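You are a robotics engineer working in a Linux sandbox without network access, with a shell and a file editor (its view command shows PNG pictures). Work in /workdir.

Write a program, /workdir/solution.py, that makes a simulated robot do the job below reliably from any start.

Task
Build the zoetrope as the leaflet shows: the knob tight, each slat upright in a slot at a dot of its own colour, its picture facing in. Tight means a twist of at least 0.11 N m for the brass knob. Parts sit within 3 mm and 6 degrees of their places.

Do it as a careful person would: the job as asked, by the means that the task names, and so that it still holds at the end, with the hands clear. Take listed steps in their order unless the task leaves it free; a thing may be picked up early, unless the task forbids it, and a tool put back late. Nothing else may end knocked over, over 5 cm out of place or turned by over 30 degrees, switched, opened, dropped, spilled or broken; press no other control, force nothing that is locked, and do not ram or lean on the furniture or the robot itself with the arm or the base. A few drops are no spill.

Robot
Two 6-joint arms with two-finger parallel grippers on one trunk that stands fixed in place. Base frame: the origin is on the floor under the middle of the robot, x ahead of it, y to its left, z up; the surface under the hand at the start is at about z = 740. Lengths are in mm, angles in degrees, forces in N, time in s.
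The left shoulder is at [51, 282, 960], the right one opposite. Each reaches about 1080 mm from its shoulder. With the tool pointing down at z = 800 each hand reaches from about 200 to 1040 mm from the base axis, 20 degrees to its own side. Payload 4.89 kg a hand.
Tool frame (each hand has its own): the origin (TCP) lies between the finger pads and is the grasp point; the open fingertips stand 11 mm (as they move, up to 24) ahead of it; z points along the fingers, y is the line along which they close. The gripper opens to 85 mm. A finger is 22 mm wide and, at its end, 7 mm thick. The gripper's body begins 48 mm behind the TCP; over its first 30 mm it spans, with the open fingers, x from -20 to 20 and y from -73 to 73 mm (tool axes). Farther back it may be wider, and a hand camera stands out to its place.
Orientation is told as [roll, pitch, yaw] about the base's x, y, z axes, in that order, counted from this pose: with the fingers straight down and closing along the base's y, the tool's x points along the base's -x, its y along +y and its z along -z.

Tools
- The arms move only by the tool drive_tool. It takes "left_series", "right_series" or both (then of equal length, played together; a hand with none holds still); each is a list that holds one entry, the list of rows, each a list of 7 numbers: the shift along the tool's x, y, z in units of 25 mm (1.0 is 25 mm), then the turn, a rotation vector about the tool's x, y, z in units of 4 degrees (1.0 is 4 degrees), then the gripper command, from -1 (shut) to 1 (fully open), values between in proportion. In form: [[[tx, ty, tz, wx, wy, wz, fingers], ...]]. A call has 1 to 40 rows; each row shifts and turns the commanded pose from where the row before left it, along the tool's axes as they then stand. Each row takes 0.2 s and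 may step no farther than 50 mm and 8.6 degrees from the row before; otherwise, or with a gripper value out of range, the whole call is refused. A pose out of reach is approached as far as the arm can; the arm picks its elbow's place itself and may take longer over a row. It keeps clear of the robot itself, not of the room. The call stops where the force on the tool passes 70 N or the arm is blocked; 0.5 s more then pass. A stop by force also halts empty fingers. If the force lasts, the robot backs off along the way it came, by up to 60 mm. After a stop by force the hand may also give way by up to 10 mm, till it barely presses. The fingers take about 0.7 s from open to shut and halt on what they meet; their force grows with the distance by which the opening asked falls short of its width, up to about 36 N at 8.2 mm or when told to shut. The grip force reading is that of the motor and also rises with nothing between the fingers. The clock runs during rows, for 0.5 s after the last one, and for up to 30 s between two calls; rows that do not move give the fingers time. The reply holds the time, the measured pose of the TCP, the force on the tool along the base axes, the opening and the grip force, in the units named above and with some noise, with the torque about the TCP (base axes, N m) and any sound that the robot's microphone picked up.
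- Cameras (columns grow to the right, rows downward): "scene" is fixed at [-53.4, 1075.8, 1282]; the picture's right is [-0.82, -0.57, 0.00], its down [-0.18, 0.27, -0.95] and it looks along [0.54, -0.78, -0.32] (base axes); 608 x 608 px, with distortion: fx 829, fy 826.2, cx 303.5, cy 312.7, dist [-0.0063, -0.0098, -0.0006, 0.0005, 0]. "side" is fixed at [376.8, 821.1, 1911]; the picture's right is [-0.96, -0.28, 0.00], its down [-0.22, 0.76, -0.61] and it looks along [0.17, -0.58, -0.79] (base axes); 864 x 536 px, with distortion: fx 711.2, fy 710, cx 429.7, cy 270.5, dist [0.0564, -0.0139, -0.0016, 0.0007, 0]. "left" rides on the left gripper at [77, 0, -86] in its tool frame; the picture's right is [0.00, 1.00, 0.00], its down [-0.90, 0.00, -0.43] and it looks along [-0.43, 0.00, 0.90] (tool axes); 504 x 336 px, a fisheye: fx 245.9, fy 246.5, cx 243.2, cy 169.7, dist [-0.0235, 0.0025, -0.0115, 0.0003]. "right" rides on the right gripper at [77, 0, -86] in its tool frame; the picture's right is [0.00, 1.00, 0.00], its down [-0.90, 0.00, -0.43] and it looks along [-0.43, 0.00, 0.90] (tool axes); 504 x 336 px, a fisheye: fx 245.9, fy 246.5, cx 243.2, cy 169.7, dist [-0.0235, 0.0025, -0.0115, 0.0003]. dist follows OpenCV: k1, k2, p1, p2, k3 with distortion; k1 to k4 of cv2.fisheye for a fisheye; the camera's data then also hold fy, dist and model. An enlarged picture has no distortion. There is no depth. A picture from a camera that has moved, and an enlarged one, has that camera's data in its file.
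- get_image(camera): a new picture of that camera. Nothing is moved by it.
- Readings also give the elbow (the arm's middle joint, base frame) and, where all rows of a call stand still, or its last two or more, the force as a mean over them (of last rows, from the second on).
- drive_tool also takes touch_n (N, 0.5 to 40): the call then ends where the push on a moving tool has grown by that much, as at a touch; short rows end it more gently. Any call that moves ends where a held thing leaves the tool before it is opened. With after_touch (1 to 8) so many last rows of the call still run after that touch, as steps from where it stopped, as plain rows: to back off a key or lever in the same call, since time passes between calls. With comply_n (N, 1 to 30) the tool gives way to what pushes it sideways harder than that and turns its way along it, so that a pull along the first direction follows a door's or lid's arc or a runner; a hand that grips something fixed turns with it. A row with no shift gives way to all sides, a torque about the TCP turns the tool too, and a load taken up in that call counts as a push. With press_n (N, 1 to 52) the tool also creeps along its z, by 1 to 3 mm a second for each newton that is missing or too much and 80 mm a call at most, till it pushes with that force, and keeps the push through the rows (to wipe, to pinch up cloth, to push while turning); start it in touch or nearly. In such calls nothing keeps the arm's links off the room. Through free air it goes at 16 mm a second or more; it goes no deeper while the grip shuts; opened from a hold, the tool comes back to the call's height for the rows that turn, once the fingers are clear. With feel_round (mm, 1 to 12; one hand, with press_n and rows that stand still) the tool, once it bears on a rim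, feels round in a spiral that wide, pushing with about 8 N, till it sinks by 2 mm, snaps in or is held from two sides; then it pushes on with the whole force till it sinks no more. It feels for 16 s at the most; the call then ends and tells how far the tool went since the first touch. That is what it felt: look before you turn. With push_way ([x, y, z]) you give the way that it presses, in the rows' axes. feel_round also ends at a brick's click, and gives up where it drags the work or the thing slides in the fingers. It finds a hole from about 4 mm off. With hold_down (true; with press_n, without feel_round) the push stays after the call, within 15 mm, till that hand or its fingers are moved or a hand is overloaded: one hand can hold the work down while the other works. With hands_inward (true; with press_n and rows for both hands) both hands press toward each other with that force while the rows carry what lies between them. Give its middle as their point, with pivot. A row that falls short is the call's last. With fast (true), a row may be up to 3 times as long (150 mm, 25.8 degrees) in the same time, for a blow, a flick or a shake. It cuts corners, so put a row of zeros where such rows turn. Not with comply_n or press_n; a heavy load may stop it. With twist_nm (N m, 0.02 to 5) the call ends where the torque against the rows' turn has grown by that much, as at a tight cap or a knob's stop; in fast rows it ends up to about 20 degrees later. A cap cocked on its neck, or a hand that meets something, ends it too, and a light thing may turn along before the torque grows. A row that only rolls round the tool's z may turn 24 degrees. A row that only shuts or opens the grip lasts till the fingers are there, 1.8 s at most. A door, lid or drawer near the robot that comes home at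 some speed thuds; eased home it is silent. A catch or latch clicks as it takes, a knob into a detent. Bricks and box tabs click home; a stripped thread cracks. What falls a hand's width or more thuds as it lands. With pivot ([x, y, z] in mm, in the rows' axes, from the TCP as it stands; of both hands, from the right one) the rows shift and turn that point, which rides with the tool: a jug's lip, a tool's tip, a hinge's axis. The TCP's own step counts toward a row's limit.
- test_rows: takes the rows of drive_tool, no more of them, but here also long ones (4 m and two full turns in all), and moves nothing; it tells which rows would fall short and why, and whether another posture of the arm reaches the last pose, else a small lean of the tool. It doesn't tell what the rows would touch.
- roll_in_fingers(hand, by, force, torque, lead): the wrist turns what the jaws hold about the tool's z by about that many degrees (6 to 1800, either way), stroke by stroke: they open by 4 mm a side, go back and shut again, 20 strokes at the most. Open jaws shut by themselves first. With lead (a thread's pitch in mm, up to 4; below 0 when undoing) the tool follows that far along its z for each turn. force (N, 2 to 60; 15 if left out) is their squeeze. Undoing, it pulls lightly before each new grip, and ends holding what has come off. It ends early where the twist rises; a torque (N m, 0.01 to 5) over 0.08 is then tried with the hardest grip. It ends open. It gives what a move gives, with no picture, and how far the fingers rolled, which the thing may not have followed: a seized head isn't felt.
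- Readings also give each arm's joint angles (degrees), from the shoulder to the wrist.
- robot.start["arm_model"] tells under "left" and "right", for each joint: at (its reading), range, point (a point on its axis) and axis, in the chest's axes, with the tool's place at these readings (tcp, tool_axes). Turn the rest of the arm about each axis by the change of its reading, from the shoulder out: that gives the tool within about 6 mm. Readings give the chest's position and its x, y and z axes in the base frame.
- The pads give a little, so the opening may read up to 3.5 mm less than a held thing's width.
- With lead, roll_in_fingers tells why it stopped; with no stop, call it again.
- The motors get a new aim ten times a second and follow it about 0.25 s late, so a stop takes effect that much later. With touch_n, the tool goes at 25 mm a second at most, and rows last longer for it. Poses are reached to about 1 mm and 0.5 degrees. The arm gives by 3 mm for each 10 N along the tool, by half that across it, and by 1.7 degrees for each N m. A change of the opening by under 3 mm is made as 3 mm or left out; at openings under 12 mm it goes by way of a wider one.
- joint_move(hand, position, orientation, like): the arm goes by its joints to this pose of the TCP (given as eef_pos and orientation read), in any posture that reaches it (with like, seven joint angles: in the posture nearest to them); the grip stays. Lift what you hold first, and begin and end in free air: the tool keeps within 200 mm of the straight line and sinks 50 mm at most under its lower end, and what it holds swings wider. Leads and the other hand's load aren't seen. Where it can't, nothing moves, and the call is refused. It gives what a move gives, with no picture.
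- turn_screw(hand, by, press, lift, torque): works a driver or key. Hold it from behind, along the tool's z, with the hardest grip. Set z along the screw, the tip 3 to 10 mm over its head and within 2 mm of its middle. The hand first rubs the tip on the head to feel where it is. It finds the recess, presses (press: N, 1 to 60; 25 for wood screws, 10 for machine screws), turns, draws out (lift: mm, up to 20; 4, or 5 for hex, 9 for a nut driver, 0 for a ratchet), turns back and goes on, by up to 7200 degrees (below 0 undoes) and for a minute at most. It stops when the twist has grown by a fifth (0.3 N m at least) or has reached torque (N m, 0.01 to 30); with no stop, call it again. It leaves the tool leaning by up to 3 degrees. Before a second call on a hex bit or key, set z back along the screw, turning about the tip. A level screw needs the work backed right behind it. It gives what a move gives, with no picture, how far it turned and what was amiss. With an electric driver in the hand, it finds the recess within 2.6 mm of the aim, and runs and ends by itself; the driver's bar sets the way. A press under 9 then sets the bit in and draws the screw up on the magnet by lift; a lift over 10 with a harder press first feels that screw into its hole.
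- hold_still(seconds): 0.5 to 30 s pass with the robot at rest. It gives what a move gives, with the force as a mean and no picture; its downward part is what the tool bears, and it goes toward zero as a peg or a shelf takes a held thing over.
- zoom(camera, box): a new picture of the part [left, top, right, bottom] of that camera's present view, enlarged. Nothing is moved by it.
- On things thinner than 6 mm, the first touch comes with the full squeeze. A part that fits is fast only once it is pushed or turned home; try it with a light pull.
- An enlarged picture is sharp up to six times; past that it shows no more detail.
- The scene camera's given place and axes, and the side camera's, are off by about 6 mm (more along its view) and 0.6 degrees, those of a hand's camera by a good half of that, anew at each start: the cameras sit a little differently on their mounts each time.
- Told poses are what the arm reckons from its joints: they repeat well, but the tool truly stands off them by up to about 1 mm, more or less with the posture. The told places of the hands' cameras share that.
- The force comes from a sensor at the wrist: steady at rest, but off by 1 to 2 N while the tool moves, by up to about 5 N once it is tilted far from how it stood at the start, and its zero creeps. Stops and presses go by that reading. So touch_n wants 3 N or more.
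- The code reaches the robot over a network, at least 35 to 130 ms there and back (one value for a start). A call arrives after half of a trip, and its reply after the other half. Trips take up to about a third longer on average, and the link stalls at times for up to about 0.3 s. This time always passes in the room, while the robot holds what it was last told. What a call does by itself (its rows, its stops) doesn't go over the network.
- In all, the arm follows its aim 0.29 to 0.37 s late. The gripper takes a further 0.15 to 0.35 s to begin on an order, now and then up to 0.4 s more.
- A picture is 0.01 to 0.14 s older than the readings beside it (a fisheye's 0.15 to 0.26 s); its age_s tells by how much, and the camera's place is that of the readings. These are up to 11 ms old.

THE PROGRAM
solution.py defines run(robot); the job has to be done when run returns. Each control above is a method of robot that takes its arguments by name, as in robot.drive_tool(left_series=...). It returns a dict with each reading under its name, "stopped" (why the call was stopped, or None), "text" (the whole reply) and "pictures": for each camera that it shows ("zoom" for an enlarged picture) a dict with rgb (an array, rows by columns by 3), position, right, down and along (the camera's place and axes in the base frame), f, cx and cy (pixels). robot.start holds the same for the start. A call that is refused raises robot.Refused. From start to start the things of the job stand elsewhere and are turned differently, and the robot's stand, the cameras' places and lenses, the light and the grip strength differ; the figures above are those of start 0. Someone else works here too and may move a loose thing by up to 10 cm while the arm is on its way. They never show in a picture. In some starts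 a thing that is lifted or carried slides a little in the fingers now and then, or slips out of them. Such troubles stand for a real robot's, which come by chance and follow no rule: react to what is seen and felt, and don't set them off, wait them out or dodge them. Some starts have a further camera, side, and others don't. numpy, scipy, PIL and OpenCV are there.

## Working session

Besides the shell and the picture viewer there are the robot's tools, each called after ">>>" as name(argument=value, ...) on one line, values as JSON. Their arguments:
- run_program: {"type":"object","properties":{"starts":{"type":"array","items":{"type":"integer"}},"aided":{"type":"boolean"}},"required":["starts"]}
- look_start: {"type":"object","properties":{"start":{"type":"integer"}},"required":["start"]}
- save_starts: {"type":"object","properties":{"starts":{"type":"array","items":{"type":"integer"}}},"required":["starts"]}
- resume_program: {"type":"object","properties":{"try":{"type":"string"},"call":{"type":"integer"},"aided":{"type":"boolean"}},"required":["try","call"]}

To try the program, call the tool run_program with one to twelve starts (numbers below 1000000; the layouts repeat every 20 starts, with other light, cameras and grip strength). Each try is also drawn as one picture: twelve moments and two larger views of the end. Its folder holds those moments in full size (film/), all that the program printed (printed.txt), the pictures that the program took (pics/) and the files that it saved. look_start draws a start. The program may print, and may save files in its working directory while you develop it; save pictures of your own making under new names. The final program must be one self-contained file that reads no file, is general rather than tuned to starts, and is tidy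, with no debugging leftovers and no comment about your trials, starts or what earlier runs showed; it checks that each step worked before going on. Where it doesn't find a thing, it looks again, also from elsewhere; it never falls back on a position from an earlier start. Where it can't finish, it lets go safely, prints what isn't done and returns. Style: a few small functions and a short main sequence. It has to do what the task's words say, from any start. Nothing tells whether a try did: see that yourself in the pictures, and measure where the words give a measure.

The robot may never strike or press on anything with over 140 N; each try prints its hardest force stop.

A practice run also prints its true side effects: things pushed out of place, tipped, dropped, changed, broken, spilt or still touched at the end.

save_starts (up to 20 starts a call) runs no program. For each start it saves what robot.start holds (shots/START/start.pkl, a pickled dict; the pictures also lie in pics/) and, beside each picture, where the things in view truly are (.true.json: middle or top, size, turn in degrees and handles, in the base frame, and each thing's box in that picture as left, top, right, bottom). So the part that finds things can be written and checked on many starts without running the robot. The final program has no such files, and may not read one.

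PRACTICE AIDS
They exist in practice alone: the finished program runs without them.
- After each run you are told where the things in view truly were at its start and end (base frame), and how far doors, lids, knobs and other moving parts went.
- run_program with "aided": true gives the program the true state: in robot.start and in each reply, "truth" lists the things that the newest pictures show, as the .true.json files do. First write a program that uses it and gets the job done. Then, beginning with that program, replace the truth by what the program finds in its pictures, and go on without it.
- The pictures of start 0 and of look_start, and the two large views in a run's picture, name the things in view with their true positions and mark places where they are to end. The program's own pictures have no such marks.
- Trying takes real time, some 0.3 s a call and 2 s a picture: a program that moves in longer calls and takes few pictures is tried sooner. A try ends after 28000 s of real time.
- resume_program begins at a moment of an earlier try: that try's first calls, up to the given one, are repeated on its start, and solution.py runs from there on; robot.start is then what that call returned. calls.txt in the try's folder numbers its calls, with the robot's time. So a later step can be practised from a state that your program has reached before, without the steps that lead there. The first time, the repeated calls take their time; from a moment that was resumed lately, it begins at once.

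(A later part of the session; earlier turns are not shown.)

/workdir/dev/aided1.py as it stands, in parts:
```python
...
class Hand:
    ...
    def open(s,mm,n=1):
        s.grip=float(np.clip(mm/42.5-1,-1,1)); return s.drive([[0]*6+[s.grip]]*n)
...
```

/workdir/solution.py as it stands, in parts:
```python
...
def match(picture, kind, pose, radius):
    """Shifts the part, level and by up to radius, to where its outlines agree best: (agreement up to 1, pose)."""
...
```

```bash
cd /workdir; for s in 36 25 21 29 32 38; do echo == $s $(stat -c '%y' runs/017_start$s/solution.py | cut -c12-19) $(stat -c '%y' runs/017_start$s/debug.txt | cut -c12-19); grep 'TROUBLE' runs/017_start$s/debug.txt | cut -c1-140; python - <<E
import re,numpy as np
prev=None
for l in open('runs/017_start$s/debug.txt'):
    m=re.match(r'(\S+) HELD (\w+) (.*) off \[(.*)\] tilt (\d+) gap (\S+)',l)
    if m:
        o=np.array(m[4].split(),float)
        if m[2]=='gripped': prev=o; t0=int(m[5])
        if np.abs(o).max()<60 and (np.abs(o-prev).max()>1.8 or (int(m[5])>1 and 'disc' not in m[3]) or np.abs(o).max()>2.2): print('  ',l.strip())
E
done
```

```text
== 36 22:47:08 22:52:53
215.0 TROUBLE thread the collar did not go on to the spindle
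   203.6 HELD gripped brass collar off [-0.44  0.33  1.95] tilt 90 gap 20.1
   208.0 HELD lifted brass collar off [-0.8   0.36  2.3 ] tilt 90 gap 20.1
   212.9 HELD check brass collar off [-0.93  0.54  2.29] tilt 178 gap 19.5
== 25 22:47:23 23:17:25
   1128.5 HELD lifted red slat off [-1.39 -0.08  2.85] tilt 0 gap 2.8
   1138.3 HELD check red slat off [0.07 0.64 2.66] tilt 0 gap 2.8
   1247.3 HELD check yellow slat off [ 0.71 -0.49  2.35] tilt 0 gap 2.8
   1280.7 HELD gripped green slat off [-0.95 -0.19  2.62] tilt 0 gap 2.8
   1284.7 HELD lifted green slat off [-1.08 -0.27  3.12] tilt 0 gap 2.8
   1292.3 HELD check green slat off [0.28 0.11 3.02] tilt 0 gap 2.8
== 21 22:47:23 23:07:01
769.8 TROUBLE insert_slat the orange slat did not go into its slot
   759.8 HELD lifted orange slat off [0.7  0.86 5.28] tilt 0 gap 2.8
   766.7 HELD check orange slat off [0.12 0.61 4.89] tilt 0 gap 2.8
== 29 22:47:08 23:13:12
1220.4 TROUBLE insert_slat the blue slat did not go into its slot
== 32 22:47:09 22:59:54
166.6 TROUBLE get_bearings the right hand did not get to [ 932. -323.  935.]
335.3 TROUBLE get_bearings the right hand did not get to [ 932. -323.  935.]
503.3 TROUBLE get_bearings the right hand did not get to [ 932. -323.  936.]
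671.1 TROUBLE get_bearings the right hand did not get to [ 932. -323.  936.]
== 38 22:47:10 23:13:50
1213.2 TROUBLE insert_slat the green slat did not go into its slot
   267.0 HELD check ball bearing off [ 0.42  0.16 -4.37] tilt 0 gap 28.9
   1058.3 HELD check red slat off [-0.16 -0.22  4.87] tilt 0 gap 2.7
   1146.2 HELD lifted yellow slat off [-0.22 -0.69  4.15] tilt 0 gap 2.7
   1156.8 HELD check yellow slat off [-0.65  0.42  5.04] tilt 0 gap 2.7
```

```bash
cd /workdir && ls dev dev/src runs | head -100 && wc -l dev/src/*.py
```

```text
dev:
aided1.py
base.py
build.py
dbg.py
fits.py
lib.py
mont.py
off.py
show.py
src
t_grip.py
t_mech.py
t_survey.py
v1_solution.py
vis.py

dev/src:
10_core.py
20_parts.py
30_edges.py
40_bench.py
50_handle.py
60_build.py

runs:
002_start0
003_start0
004_start0
005_start4
006_start4
007_start0
008_start0
008_start14
008_start4
009_start21
009_start25
009_start29
009_start30
009_start36
009_start37
010_start36
011_start0
012_start0
013_start23
014_start23
015_start23
016_start23
017_start21
017_start25
017_start29
017_start32
017_start36
017_start38
  330 dev/src/10_core.py
  126 dev/src/20_parts.py
  137 dev/src/30_edges.py
  144 dev/src/40_bench.py
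   79 dev/src/50_handle.py
  191 dev/src/60_build.py
 1007 total
```

```bash
cd /workdir && cat dev/src/10_core.py dev/src/20_parts.py
```

```text
"""Builds the zoetrope in the leaflet's order: collar, bearing, disc, bearing, washer, knob, twelve slats.

Everything is found with the two hand cameras, which are first calibrated on a ball bearing.
Lengths are in mm, angles in degrees, forces in N; places are in the base frame unless said otherwise.
"""
import itertools
from dataclasses import dataclass

import cv2
import numpy as np
from scipy.ndimage import map_coordinates
from scipy.optimize import least_squares
from scipy.spatial.transform import Rotation

X, Y, Z = np.eye(3)
POINTING_DOWN = np.diag([-1.0, 1.0, -1.0])
MAT_GUESS = 749.0
TRAVEL_Z = 975.0
WRIST_RANGE = 165.0
ARM_LENGTH, WRIST_OUT, WRIST_ASIDE, WRIST_TO_TCP = 817.0, 100.0, 134.0, 242.0


class Trouble(Exception):
    """A step did not work."""


class Lost(Trouble):
    """A part is not where it was thought to be."""


# ---------------------------------------------------------------- geometry

def turn(vector):
    """Rotation matrix of a rotation vector in degrees."""
    return Rotation.from_rotvec(np.asarray(vector, float), degrees=True).as_matrix()


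def turn_of(matrix):
    return Rotation.from_matrix(matrix).as_rotvec(degrees=True)


def tool(yaw=0.0, pitch=0.0, roll=0.0):
    """Tool axes for an orientation as the robot tells it."""
    return turn(yaw * Z) @ turn(pitch * Y) @ turn(roll * X) @ POINTING_DOWN


def wrap(angle, period=360.0):
    return (angle + period / 2) % period - period / 2


def bearing_of(vector):
    """Direction of a vector seen from above."""
    return np.degrees(np.arctan2(vector[1], vector[0]))


def yaw_of(axes):
    """Yaw of tool axes once their lean is taken out."""
    return bearing_of(-(swing(axes[:, 2], -Z) @ axes)[:, 0])


def swing(a, b):
    """The smallest rotation that takes direction a to direction b."""
    axis = np.cross(a, b)
    return turn(unit(axis) * np.degrees(np.arctan2(np.linalg.norm(axis), a @ b)))


def unit(vectors):
    return vectors / (np.linalg.norm(vectors, axis=-1, keepdims=True) + 1e-12)


def spokes(angles):
    """Level unit vectors at these angles."""
    angles = np.radians(angles)
    return np.stack([np.cos(angles), np.sin(angles), 0 * angles], -1)


def at_height(point, z):
    return np.array([point[0], point[1], z])


def apart(a, b):
    """Level distance between two places."""
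    return float(np.hypot(a[0] - b[0], a[1] - b[1]))


@dataclass
class Pose:
    place: np.ndarray
    axes: np.ndarray

    def __call__(self, points):
        """Points of this frame, in its parent frame."""
        return np.asarray(points, float) @ self.axes.T + self.place

    def __matmul__(self, other):
        return Pose(self(other.place), self.axes @ other.axes)

    def inverse(self):
        return Pose(-self.place @ self.axes, self.axes.T)

    def nudged(self, change):
        """Shifted by change[:3] and turned by change[3:], along and about its own axes."""
        return self @ Pose(np.asarray(change[:3], float), turn(change[3:]))

    @property
    def tilt(self):
        return float(np.degrees(np.arccos(np.clip(self.axes[2, 2], -1, 1))))


def upright(place, yaw=0.0):
    return Pose(np.asarray(place, float), turn(yaw * Z))


# ---------------------------------------------------------------- pictures

class Picture:
    """An enlarged (distortion-free) picture of a hand's camera."""

    def __init__(self, shot, hand):
        self.rgb = shot["rgb"]
        self.focal = shot["f"]
        self.middle = np.array([shot["cx"], shot["cy"]])
        self.told = Pose(np.array(shot["position"]), np.stack([shot["right"], shot["down"], shot["along"]], 1))
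        self.hand = hand
        self.tool = hand.pose
        self.gap = hand.gap
        self.fields = {}
        self.correct(hand.camera_error)

    def correct(self, camera_error):
        self.camera = self.told.nudged(camera_error)

    def pixels(self, points):
        local = (np.asarray(points, float) - self.camera.place) @ self.camera.axes
        return local[..., :2] / np.maximum(local[..., 2:], 1.0) * self.focal + self.middle

    def on_level(self, pixels, z):
        """Where the rays through these pixels reach the height z."""
        flat = (np.asarray(pixels, float) - self.middle) / self.focal
        rays = np.concatenate([flat, np.ones_like(flat[..., :1])], -1) @ self.camera.axes.T
        return self.camera.place + rays * (z - self.camera.place[2]) / np.minimum(rays[..., 2:], -1e-3)

    def scale(self, point):
        """Pixels per mm at this place."""
        return self.focal / max((point - self.camera.place) @ self.camera.axes[:, 2], 1.0)

    def holds(self, points):
        pixels = self.pixels(points)
        return np.all((pixels > 2) & (pixels < np.array(self.rgb.shape[1::-1]) - 3), axis=-1)

    def colours(self, points):
        pixels = np.clip(np.rint(self.pixels(points)).astype(int), 0, np.array(self.rgb.shape[1::-1]) - 1)
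        return cv2.blur(self.rgb, (3, 3))[pixels[..., 1], pixels[..., 0]].astype(np.float32)

    def falls(self, measure, shrink=1):
        """How fast and which way (as complex numbers) a measure of the colour falls, per pixel."""
        if (measure, shrink) not in self.fields:
            small = cv2.resize(self.rgb.astype(np.float32), None, fx=1 / shrink, fy=1 / shrink,
                               interpolation=cv2.INTER_AREA)
            down, right = np.gradient(cv2.GaussianBlur(measure(small), (0, 0), 1.0))
            self.fields[measure, shrink] = -(right + 1j * down).astype(np.complex64)
        return self.fields[measure, shrink]

    def directions(self, measure, shrink):
        """The same with every clear edge at strength 1, and an empty border."""
        if (measure, -shrink) not in self.fields:
            falls = self.falls(measure, shrink)
            self.fields[measure, -shrink] = np.pad(falls / np.hypot(np.abs(falls), 0.06), 1)
        return self.fields[measure, -shrink]


# ---------------------------------------------------------------- hands

class Hand:
    """One arm: keeps track of its commanded pose (aim), moves it, and takes pictures."""

    def __init__(self, robot, side):
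        self.robot, self.side = robot, side
        self.fingers = 1.0
        self.held = None
        self.camera_error = np.zeros(6)
        self.read(robot.start)
        self.aim = self.pose
        self.lens = robot.start["pictures"][side]
        self.camera_mount = self.pose.inverse() @ Picture(self.lens, self).told
        self.shoulder = np.array(robot.start["arm_model"][side]["point"][0]) + robot.start["chest position"]

    def read(self, reply):
        roll, pitch, yaw = reply[self.side + "_orientation"]
        self.pose = Pose(np.array(reply[self.side + "_eef_pos"], float), tool(yaw, pitch, roll))
        self.gap = reply[self.side + "_finger_gap"]
        self.force = np.array(reply[self.side + "_force"])
        self.torque = np.array(reply[self.side + "_wrist_torque"])
        self.stopped = reply["stopped"]
        self.text = reply["text"]
        note_reply(self, reply)  #dbg

    def heading(self, place):
        """The yaw at which the wrist is in the middle of its range."""
        out = (place - self.shoulder)[:2]
        aside = np.arcsin(min(WRIST_ASIDE / np.linalg.norm(out), 1.0))
        return bearing_of(out) + np.sign(self.shoulder[1]) * np.degrees(aside)

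    def wrist(self, pose):
        return wrap(yaw_of(pose.axes) - self.heading(pose.place))

    def reaches(self, pose):
        """Whether the arm gets there with a little to spare."""
        joint = pose([0, 0, -WRIST_TO_TCP])
        ahead = spokes(self.heading(joint))
        link = unit(np.array([-pose.axes[2, 2], pose.axes[:, 2] @ ahead]))
        span = np.array([ahead, Z]) @ (joint - self.shoulder) - WRIST_OUT * link
        return 220 < np.linalg.norm(span) < ARM_LENGTH - 6 and abs(self.wrist(pose)) <= WRIST_RANGE

    def above(self, pose, height):
        """The pose raised to this height, or as near to it as the arm reaches."""
        raised = (Pose(at_height(pose.place, z), pose.axes) for z in np.arange(height, pose.place[2], -5.0))
        return next(filter(self.reaches, raised), pose)

    def rows(self, poses, step=45.0):
        """Rows from the aim through these poses; turns go the way that the wrist allows."""
        rows, here = [], self.aim
        for goal in poses:
            start = here
            spin = self.heading(goal.place) + self.wrist(goal) - self.heading(start.place) - self.wrist(start)
            lean = turn_of((turn(spin * Z) @ start.axes).T @ goal.axes)
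            count = int(np.ceil(max(np.linalg.norm(goal.place - start.place) / step,
                                    (abs(spin) + np.linalg.norm(lean)) / 8.4, 1)))
            for share in np.arange(1, count + 1) / count:
                pose = Pose(start.place + share * (goal.place - start.place),
                            turn(share * spin * Z) @ start.axes @ turn(share * lean))
                change = here.inverse() @ pose
                rows.append([*(change.place / 25).tolist(), *(turn_of(change.axes) / 4).tolist(), self.fingers])
                here = pose
        return rows

    def rest(self, count):
        return [[0.0] * 6 + [self.fingers]] * count

    def drive(self, rows, **options):
        for first in range(0, len(rows), 40):
            note_call(self, rows[first:first + 40], options)  #dbg
            self.read(self.robot.drive_tool(**{self.side + "_series": [rows[first:first + 40]]}, **options))
            if self.stopped:
                break

    def move(self, *poses, step=45.0):
        """Through free air."""
        self.drive(self.rows(poses, step) + self.rest(2))
        self.aim = poses[-1]
        miss = self.pose.inverse() @ self.aim
        if np.linalg.norm(miss.place) > 2.0 or np.linalg.norm(turn_of(miss.axes)) > 0.7 or self.stopped:
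            self.aim = self.pose
        if np.linalg.norm(miss.place) > 20.0 or np.linalg.norm(turn_of(miss.axes)) > 6.0 or self.stopped:
            raise Trouble(f"the {self.side} hand did not get to {np.round(poses[-1].place)}")

    def feel(self, goal, step, touch=5.0, **options):
        """Slowly toward the goal; tells whether it touched something on the way."""
        self.drive(self.rows([goal], step), touch_n=touch, **options)
        touched = bool(self.stopped)
        self.aim = self.pose if touched or options else goal
        return touched

    def rise(self, by, step=45.0):
        self.move(Pose(self.aim.place + by * Z, self.aim.axes), step=step)

    def back_off(self, by):
        """Straight up from a contact, which may have left the aim off the true pose."""
        self.aim = self.pose
        self.drive(self.rows([Pose(self.pose.place + by * Z, self.pose.axes)], 8) + self.rest(2))
        self.aim = self.pose

    def travel(self, goal):
        """Up, across above everything on the mat, and down to a pose in free air."""
        height = max(TRAVEL_Z, min(self.aim.place[2], goal.place[2]))
        self.move(self.above(self.aim, height), self.above(goal, height), goal)

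    def park(self):
        pose = Pose(np.array([400.0, self.shoulder[1] * 1.25, 1080.0]), tool())
        if np.linalg.norm(self.pose.place - pose.place) > 10:
            self.travel(pose)

    def grip(self, opening):
        self.fingers = float(np.clip(opening / 42.5 - 1, -1, 1))
        self.drive(self.rest(1))
        self.drive(self.rest(1))

    def zoom(self, box):
        width, height = self.lens["rgb"].shape[1::-1]
        left, top, right, bottom = np.clip(box, 0, [width, height] * 2).astype(int).tolist()
        if right - left < 20 or bottom - top < 20:
            raise Trouble("the camera does not face what it should look at")
        reply = self.robot.zoom(camera=self.side, box=[left, top, right, bottom])
        note_truth(reply)  #dbg
        return keep(Picture(reply["pictures"]["zoom"], self))  #dbg
        return Picture(reply["pictures"]["zoom"], self)

    def look(self, place, radius):
        """An enlarged picture of a ball of this radius round the place."""
        local = (self.pose @ self.camera_mount).nudged(self.camera_error).inverse()(place)
        off_axis = np.arctan2(np.hypot(*local[:2]), local[2])
        pixel = unit(local[:2]) * off_axis * self.lens["f"] + [self.lens["cx"], self.lens["cy"]]
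        half = max(np.arctan(radius / np.linalg.norm(local)) * self.lens["f"], 36)
        return self.zoom([*(pixel - half), *(pixel + half)])

    def view(self, place, radius, offset, yaw=0.0, pitch=0.0):
        """Looks at a place from where it lies at this offset from the tool, at the nearest yaw within reach."""
        turns = (tool(yaw + change, pitch) for change in sorted(range(-180, 180, 15), key=abs))
        pose = next(filter(self.reaches, (Pose(place - axes @ offset, axes) for axes in turns)), None)
        if pose is None:
            raise Trouble(f"the {self.side} hand cannot look at {np.round(place)}")
        self.travel(pose)
        return self.look(place, radius)


def fingertips(gap):
    """How far the fingertips stand ahead of the TCP."""
    return np.interp(gap, [20, 30, 42, 55, 85], [24, 23.4, 22, 20, 11])


def gripper_clearance(pose, gap, points):
    """The least distance of these points from the gripper, which is taken as a few boxes."""
    half = gap / 2
    boxes = np.array([[-11, half, 0, 11, half + 7, 6], [-11, half, 6, 11, half + 14, 42],
                      [-16, 0, 42, 16, half + 37, 56], [-20, 0, 56, 20, half + 44, 72],
                      [-20, 0, 72, 20, 72, 104], [-56, 0, 104, 102, 46, 300]])
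    local = pose.inverse()(points)
    local = np.stack([local[:, 0], np.abs(local[:, 1]), fingertips(gap) - local[:, 2]], -1)[:, None]
    outside = np.maximum(boxes[:, :3] - local, local - boxes[:, 3:])
    return float(np.min(np.linalg.norm(np.maximum(outside, 0), axis=-1) + np.minimum(outside.max(-1), 0)))
# ---------------------------------------------------------------- the parts and what they look like

SLAT_COLOURS = {"red": (200, 45, 45), "orange": (235, 125, 35), "yellow": (225, 195, 40),
                "green": (50, 150, 70), "blue": (40, 95, 200), "purple": (125, 65, 180)}
MAT_COLOUR, BRASS_COLOUR = (150, 125, 100), (170, 125, 40)


def shares(rgb):
    """A colour without its brightness."""
    rgb = np.asarray(rgb, np.float32) + 4
    return rgb / rgb.sum(-1, keepdims=True)


def tint(colour):
    """A measure that is 0 on the mat and 1 on this colour, in light and shade alike."""
    way = shares(colour) - shares(MAT_COLOUR)
    return lambda rgb: shares(rgb) @ way / (way @ way)


def light(rgb):
    return np.sqrt(rgb.max(-1) / rgb.mean()) * 3


def dark(rgb):
    return -light(rgb)


def white(rgb):
    return np.sqrt(rgb.min(-1) / rgb.mean()) * 3


def hollow(rgb):
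    return -white(rgb)


def reddish(rgb):
    return shares(rgb) @ np.float32([12, -24, 12])


def turned_shape(*profile, at=(0, 0, 0)):
    """Points on circles, each given as (radius, height)."""
    return np.concatenate([radius * spokes(np.arange(0, 360, 5.0)) + z * Z + at for radius, z in profile])


def block(xs, ys, zs):
    return np.array(list(itertools.product(xs, ys, zs)), float)


@dataclass(eq=False)
class Kind:
    """A kind of part. Its frame has the origin under its middle and z upward; a slat's picture faces its x."""
    name: str
    patches: list            # (points, measure): the measure is higher inside the points' outline than round it
    body: np.ndarray         # points that the gripper has to keep clear of
    width: float             # between the fingers
    height: float
    tips: float = 0.0        # height of the fingertips over its foot when it is held
    stands: float = 0.0      # height of its foot over the mat
    yaws: tuple = (0.0,)     # turns worth trying when it is looked for
    leans: float = 0.0       # how far it may lean where it stands
    grain: float = 0.75      # size of the details by which it is looked for

    def middle(self, pose):
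        return pose([0, 0, self.height / 2])

    @property
    def radius(self):
        return max(np.linalg.norm(points - self.height / 2 * Z, axis=1).max() for points, _ in self.patches)


brassy = tint(BRASS_COLOUR)
DOT_RING, DOT_Z, SLOT_RING, SLOT_FLOOR, SLOT_MOUTH, DISC_RADIUS = 62.0, 4.3, 78.0, 5.0, 16.0, 91.0
DOTS = DOT_RING * spokes(np.arange(12) * 30.0) + DOT_Z * Z
SPINDLE_TOP, BOSS_TOP, THREAD_PITCH = 104.0, 26.0, 1.25
KNOB_SHAPE = turned_shape((14.7, 4.3), (14.7, 12.5), (12.5, 15.8), (9, 18.3), (4, 20))

BASE = Kind("base", [(block([-64, 64], [-64, 64], [10, 18]), reddish)],
            np.concatenate([block(np.arange(-64, 65, 8), np.arange(-64, 65, 8), [18]),
                            turned_shape((76, 10), (40, BOSS_TOP), (5, SPINDLE_TOP))]),
            128, 18, yaws=tuple(range(0, 90, 5)), grain=2.0)
SPINDLE = Kind("spindle", [(turned_shape((3.1, 0)), white)], turned_shape((5, 0)), 10, 0, stands=SPINDLE_TOP, grain=0.4)
COLLAR = Kind("collar", [(turned_shape((10, 0.6), (10, 17.4)), brassy)], turned_shape((10, 0), (10, 18)), 20, 18, tips=6)
BEARING = Kind("bearing", [(turned_shape((11.9, 9)), dark), (turned_shape((7.6, 9)), light)], turned_shape((15, 9)),
               30, 9, tips=-1.5, stands=7)
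WASHER = Kind("washer", [(turned_shape((12, 0.5), (12, 8.5)), white), (turned_shape((5.3, 8.4)), hollow)],
              turned_shape((12, 9)), 24, 9, tips=-1, stands=7)
KNOB = Kind("knob", [(KNOB_SHAPE, brassy)], KNOB_SHAPE, 29, 20.5, tips=2)
DISC = Kind("disc", [(turned_shape((8.4, 0), at=dot), light) for dot in DOTS],
            turned_shape((DISC_RADIUS, 5), (83, SLOT_MOUTH), (22, 30)),
            43.5, 30, tips=11, stands=7, yaws=tuple(np.arange(0, 30, 3.75)), leans=5, grain=2.0)
SLAT = Kind("slat", [(block([1.6], [-14, 14], [17, 65.5]), white)],
            np.concatenate([block([-1.5, 1.5], np.arange(-17, 18, 4.25), [40, 78]), block([-5, 5], np.arange(-22, 23, 4), [10])]),
            3, 78, tips=54, yaws=tuple(range(0, 360, 15)), leans=1.5)

# What goes on the spindle, in order, each with the height of its top over the mat once it is seated.
STACK = [(COLLAR, 44.0), (BEARING, 53.0), (DISC, 78.0), (BEARING, 83.0), (WASHER, 92.0)]


def postures(kind, middle):
    """The ways in which a part may rest with its middle at this place; the collar may lie on its side."""
    turns = [turn(yaw * Z) for yaw in kind.yaws]
    if kind is COLLAR:
        turns += [turn(yaw * Z) @ turn(90 * Y) for yaw in range(0, 180, 20)]
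    return [Pose(middle - axes[:, 2] * kind.height / 2, axes) for axes in turns]


def hue_misfit(colours):
    """How far each of these colours is in hue from each slat colour."""
    hues = [np.angle(np.asarray(rgb, float) @ np.exp(2j * np.pi * np.arange(3) / 3), deg=True)
            for rgb in (colours, list(SLAT_COLOURS.values()))]
    return np.abs(wrap(hues[0][..., None] - hues[1]))


def slat_colour(picture, pose):
    frame = picture.colours(pose(block([1.5], [-10, -5, 0, 5, 10], [70, 73])))
    return list(SLAT_COLOURS)[np.argmin(hue_misfit(np.median(frame, axis=0)))]


def slots_of(picture, disc):
    """A slat's pose in each slot: red, orange, yellow, green, blue, purple and so on round the disc."""
    misfit = hue_misfit(picture.colours(disc(DOTS)))
    rounds = [(first + way * np.arange(12)) % 12 for first in range(6) for way in (1, -1)]
    order = min(rounds, key=lambda dots: misfit[dots, np.arange(12) % 6].sum())
    if np.median(misfit[order, np.arange(12) % 6]) > 20:
        raise Trouble("the colours of the disc's dots are unclear")
    return [disc @ upright(SLOT_RING * spokes(30.0 * dot) + SLOT_FLOOR * Z, 30.0 * dot + 180) for dot in order]
```

```bash
cd /workdir && cat dev/src/30_edges.py dev/src/40_bench.py
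```

```text
# ---------------------------------------------------------------- fitting a part's outlines to pictures

def outline(picture, pose, points, count):
    """Points (in the part's frame) spread along the outline of a convex patch, with its outward normals in pixels."""
    pixels = picture.pixels(pose(points))
    hull = cv2.convexHull(pixels.astype(np.float32), returnPoints=False)[:, 0]
    hull = np.append(hull, hull[0])
    sides = np.diff(pixels[hull], axis=0)
    run = np.append(0, np.cumsum(np.linalg.norm(sides, axis=1)))
    along = np.interp((np.arange(count) + 0.5) / count * run[-1], run, np.arange(len(hull)))
    side = np.minimum(along.astype(int), len(sides) - 1)
    share = (along - side)[:, None]
    return points[hull[side]] * (1 - share) + points[hull[side + 1]] * share, unit(sides[side] @ [[0, -1], [1, 0]])


def shows(picture, kind, pose):
    """A slat's panel shows only from the front."""
    return kind is not SLAT or unit(picture.camera.place - kind.middle(pose)) @ pose.axes[:, 0] > 0.15


def match(picture, kind, pose, radius):
    """Shifts the part, level and by up to radius, to where its outlines agree best: (agreement up to 1, pose)."""
    middle = kind.middle(pose)
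    shrink = max(1, int(picture.scale(middle) * kind.grain + 0.3))
    half = int(np.ceil(radius * picture.scale(middle) / shrink))
    window = np.arange(-half, half + 1)
    count = max(40 // len(kind.patches), 8)
    score = 0.0
    for points, measure in kind.patches:
        local, normals = outline(picture, pose, points, count)
        field = picture.directions(measure, shrink)
        at = np.rint((picture.pixels(pose(local)) + 0.5) / shrink + 0.5).astype(int)
        rows = np.clip(at[:, 1, None, None] + window[:, None], 0, field.shape[0] - 1)
        columns = np.clip(at[:, 0, None, None] + window, 0, field.shape[1] - 1)
        score = score + (field[rows, columns] * (normals @ [1, -1j])[:, None, None].astype(np.complex64)).real.mean(0)
    row, column = np.unravel_index(np.argmax(score), score.shape)
    shifted = picture.on_level(picture.pixels(middle) + window[[column, row]] * shrink, middle[2])
    return score[row, column] / len(kind.patches), Pose(pose.place + shifted - middle, pose.axes)


@dataclass
class Edges:
    """Where a picture shows the edges that belong to points of a part."""
    picture: Picture
    points: np.ndarray
    normals: np.ndarray
    pixels: np.ndarray
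    clear: np.ndarray

    def misses(self, pose):
        return np.sum((self.picture.pixels(pose(self.points)) - self.pixels) * self.normals, axis=1)

    def quality(self, pose):
        """The share of the outline that has an edge where it should."""
        allowed = max(0.45 * self.picture.scale(pose.place), 1.2)
        return float(np.mean(self.clear & (np.abs(self.misses(pose)) < allowed)))


def find_edges(picture, kind, pose, reach):
    """Looks across the outlines, up to reach (mm) either way, for the steepest fall of each patch's measure."""
    scale = picture.scale(kind.middle(pose))
    steps = np.arange(-1.0, 1.01, 0.05) * max(reach * scale, 2.0)
    found = []
    for points, measure in kind.patches:
        local, normals = outline(picture, pose, points, max(160 // len(kind.patches), 24))
        at = picture.pixels(pose(local))
        lines = at[:, None] + steps[:, None] * normals[:, None]
        slopes = map_coordinates(picture.falls(measure), [lines[..., 1], lines[..., 0]], order=1)
        fall = (slopes * (normals @ [1, -1j])[:, None]).real
        peak = np.maximum(fall - 0.7 * fall.max(1, keepdims=True), 0)
        peak *= np.abs(steps - steps[fall.argmax(1), None]) < 3
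        offset = peak @ steps / (peak.sum(1) + 1e-9)
        clear = (fall.max(1) > 0.025) & (np.abs(offset) < 0.85 * steps[-1])
        found.append((local, normals, at + offset[:, None] * normals, clear))
    return Edges(picture, *map(np.concatenate, zip(*found)))


def solve(edges, pose, frame, freedom, camera_freedom=0.0):
    """The pose that lays the outlines on the edges, and the camera's error if that is left free.

    freedom tells how far the pose may be off: along and about the axes of frame.
    """
    spread = np.concatenate([freedom, camera_freedom * np.array([3, 3, 3, 0.35, 0.35, 0.35]), [0.5]])
    free = np.flatnonzero(spread)
    in_frame = frame.inverse() @ pose

    def apply(values):
        change = np.zeros(13)
        change[free] = values * spread[free]
        if camera_freedom:
            for seen in edges:
                seen.picture.correct(change[6:12])
        return frame.nudged(change[:6]) @ in_frame, change[6:12], change[12]

    def misses(values):
        moved, _, swell = apply(values)
        gaps = np.concatenate([(seen.misses(moved) + swell)[seen.clear] for seen in edges])
        return np.concatenate([0.6 * gaps / (1 + gaps ** 2 / 1.5) ** (0.2 if camera_freedom else 0.4), values])

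    return apply(least_squares(misses, np.zeros(len(free)), max_nfev=40).x)[:2]


def fit(pictures, kind, guess, freedom, frame=None):
    """Refines a pose that is within about 2 mm: (pose, its quality in the worst picture, edges)."""
    pose = guess
    for reach in (2.5 * kind.grain + 0.3, 1.3 * kind.grain + 0.2, 0.8):
        edges = [find_edges(picture, kind, pose, reach) for picture in pictures]
        pose = solve(edges, guess, frame or upright(kind.middle(guess)), freedom)[0]
    note_fit(pictures, kind, pose, edges)  #dbg
    return pose, min(seen.quality(pose) for seen in edges), edges


def spot(picture, kind, guesses, radius, height_freedom=0.0):
    """Finds a part in one picture, near the best of these guesses: (pose, quality, edges)."""
    matches = sorted((match(picture, kind, guess, radius) for guess in guesses if shows(picture, kind, guess)),
                     key=lambda found: -found[0])
    if not matches:
        raise Trouble(f"the {kind.name} does not face the camera")
    fits = [fit([picture], kind, pose, [3, 3, height_freedom, kind.leans, kind.leans, 8]) for _, pose in matches[:3]]
    return max(fits, key=lambda found: found[1])


def search(pictures, kind, mat):
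    """Likely places of such parts, the best first: (agreement, pose, picture)."""
    found = []
    grid = block(np.arange(280, 1050, 56), np.arange(-720, 620, 56), [mat + kind.stands + kind.height / 2])
    for picture in pictures:
        for middle in grid[picture.holds(grid)]:
            tries = [match(picture, kind, pose, 29) for pose in postures(kind, middle) if shows(picture, kind, pose)]
            if tries:
                found.append((*max(tries, key=lambda one: one[0]), picture))
        picture.fields.clear()
    distinct = []
    for one in sorted(found, key=lambda one: -one[0]):
        if one[0] > 0.5 and all(apart(one[1].place, other[1].place) > max(kind.radius, 22) for other in distinct):
            distinct.append(one)
    return distinct
# ---------------------------------------------------------------- finding things

OVERHEAD, ASLANT = np.array([77.0, 0, 160]), np.array([-45.0, 0, 160])
FROM_HIGH_UP = np.array([-70.0, 0, 270])
RING_VIEWS = [(ASLANT, 45, 0), (ASLANT, -45, 0), (ASLANT, 110, 0), (ASLANT, -110, 0)]
SLAT_VIEWS = [(ASLANT, 30, 0), (ASLANT, -30, 0), (ASLANT, 0, -10)]
CALIBRATION_VIEWS = [((77, 0, 160), 0, 0), ((77, 0, 160), 80, 0), ((77, 0, 160), 160, 0), ((77, 0, 160), -80, 0),
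                     ((77, 0, 290), -40, 0), ((77, 0, 160), 0, -30), ((0, 0, 190), 120, 25), ((30, 70, 160), 0, 0),
                     ((0, 0, 170), -70, -25)]
KIT = {BASE: 1, DISC: 1, SLAT: 12, BEARING: 2, WASHER: 1, KNOB: 1, COLLAR: 1}


@dataclass(eq=False)
class Part:
    kind: Kind
    pose: Pose
    colour: str = ""


class Bench:
    """The two hands and what they have seen of the loose parts."""

    def __init__(self, robot):
        self.left, self.right = Hand(robot, "left"), Hand(robot, "right")
        self.mat = MAT_GUESS
        self.loose = dict(KIT)
        self.parts = []
        self.spindle = None
        self.slots = None
        self.surveys = 0

    def other(self, hand):
        return self.right if hand is self.left else self.left

    def use(self, hand):
        """Gives this hand the room."""
        self.other(hand).park()
        return hand

    def hand_for(self, place):
        return self.use(self.left if place[1] > self.spindle[1] else self.right)

    def survey(self):
        """Pictures of the whole table, each time from other places, and the loose parts in them."""
        shift, pictures = [(0, 0), (-45, 55), (25, -60)][self.surveys % 3], []
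        self.surveys += 1
        for hand, columns in ((self.left, (330, 80)), (self.right, (-420, -170))):
            self.use(hand).grip(85)
            for y, xs in zip(columns, ((450, 620, 790), (790, 620, 450))):
                for x in xs:
                    pose = Pose(np.array([x + shift[0], y + shift[1], 1080.0]), tool())
                    while not hand.reaches(pose):
                        pose = Pose(pose.place - 10 * X, pose.axes)
                    hand.travel(pose)
                    pictures.append(hand.zoom([125, 25, 361, 215]))
        self.parts = []
        for kind, count in self.loose.items():
            found = [Part(kind, pose, slat_colour(picture, pose) if kind is SLAT else "")
                     for _, pose, picture in (search(pictures, kind, self.mat) if count else [])
                     if not self.covered(picture, kind.middle(pose))]
            self.parts += found[:count]
        dbg("survey", *[f"\n     {p.colour} {p.kind.name} {np.round(p.pose.place)} {p.pose.tilt:.0f}" for p in self.parts])  #dbg

    def covered(self, picture, place):
        """Whether the picture shows another part, or the zoetrope itself, at this place."""
        solids = [part.pose(part.kind.body) for part in self.parts if part.kind is not SLAT]
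        if self.spindle is not None and not self.loose[DISC]:
            solids.append(turned_shape((DISC_RADIUS, -55), (SLOT_RING + 3, 28), at=self.spindle))
        pixel = tuple(picture.pixels(place))
        return any(cv2.pointPolygonTest(cv2.convexHull(picture.pixels(points).astype(np.float32)), pixel, False) > 0
                   for points in solids)

    def known(self, kind, colour=""):
        parts = [part for part in self.parts if part.kind is kind and part.colour == colour]
        if not parts:
            raise Lost(f"no {colour} {kind.name} is in sight")
        return parts[0]

    def obstacles(self, part):
        return np.concatenate([other.pose(other.kind.body) for other in self.parts if other is not part])


def confirm(hand, part):
    """Checks from a safe height that the part is what and where it was thought to be."""
    kind, middle = part.kind, part.kind.middle(part.pose)
    picture = hand.view(middle, kind.radius + 25, FROM_HIGH_UP, viewing_yaw(part))
    part.pose, quality, _ = spot(picture, kind, postures(kind, middle), 14, height_freedom=3)
    if quality < 0.6 or (kind is SLAT and slat_colour(picture, part.pose) != part.colour):
        raise Lost(f"the {part.colour} {kind.name} is not where it was seen")


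def viewing_yaw(part):
    return bearing_of(-part.pose.axes[:, 0]) if part.kind is SLAT else 0.0


def measure(hand, part, calibrate=False):
    """Makes the part's pose exact from several views; can work out how the camera sits on the hand as well."""
    kind, pictures, edges = part.kind, [], []
    views = CALIBRATION_VIEWS if calibrate else SLAT_VIEWS if kind is SLAT else RING_VIEWS
    for offset, yaw, pitch in views:
        picture = hand.view(kind.middle(part.pose), kind.radius + 14, offset, viewing_yaw(part) + yaw, pitch)
        _, quality, seen = spot(picture, kind, [part.pose], 12, height_freedom=2)
        if quality > 0.6:
            pictures.append(picture)
            edges += seen
        if len(pictures) == 2 and not calibrate:
            break
    if len(pictures) < max(len(views) - 2, 2):
        raise Lost(f"the {part.colour} {kind.name} is not where it was seen")
    frame, freedom = upright(kind.middle(part.pose)), [6, 6, 6, kind.leans, kind.leans, 5]
    for _ in range(2):
        pose, camera_error = solve(edges, part.pose, frame, freedom, float(calibrate))
        edges = [find_edges(picture, kind, pose, 0.8) for picture in pictures]
    qualities = [seen.quality(pose) for seen in edges]
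    dbg("measure", part.colour, kind.name, pose.place, "tilt", pose.tilt, "yaw", bearing_of(pose.axes[:, 0]), np.array(qualities), camera_error)  #dbg
    if min(qualities) < 0.55:
        raise Lost(f"the views of the {part.colour} {kind.name} do not agree")
    part.pose = pose
    if calibrate:
        hand.camera_error = camera_error


def get_bearings(bench):
    """Finds the kit, calibrates each hand's camera on a part near it, and so finds the height of the mat."""
    bench.survey()
    bench.spindle = bench.known(BASE).pose([0, 0, SPINDLE_TOP])
    for kind, hand in ((BEARING, bench.left), (DISC, bench.right)):
        part = bench.known(kind)
        confirm(bench.use(hand), part)
        measure(hand, part, calibrate=True)
    bench.mat = bench.known(BEARING).pose.place[2] - BEARING.stands
    bench.spindle[2] = bench.mat + SPINDLE_TOP


def find_spindle(bench, hand):
    """The tip of the spindle as this hand's camera sees it from straight above."""
    for yaw in (0, 60, -60):
        picture = hand.view(bench.spindle, 18, OVERHEAD - 50 * Z, yaw)
        pose, quality, _ = spot(picture, SPINDLE, [upright(bench.spindle)], 9)
        dbg("spindle", hand.side, pose.place, quality)  #dbg
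        if quality > 0.7:
            bench.spindle = pose.place
            return
    raise Trouble("the tip of the spindle is not in sight")
```

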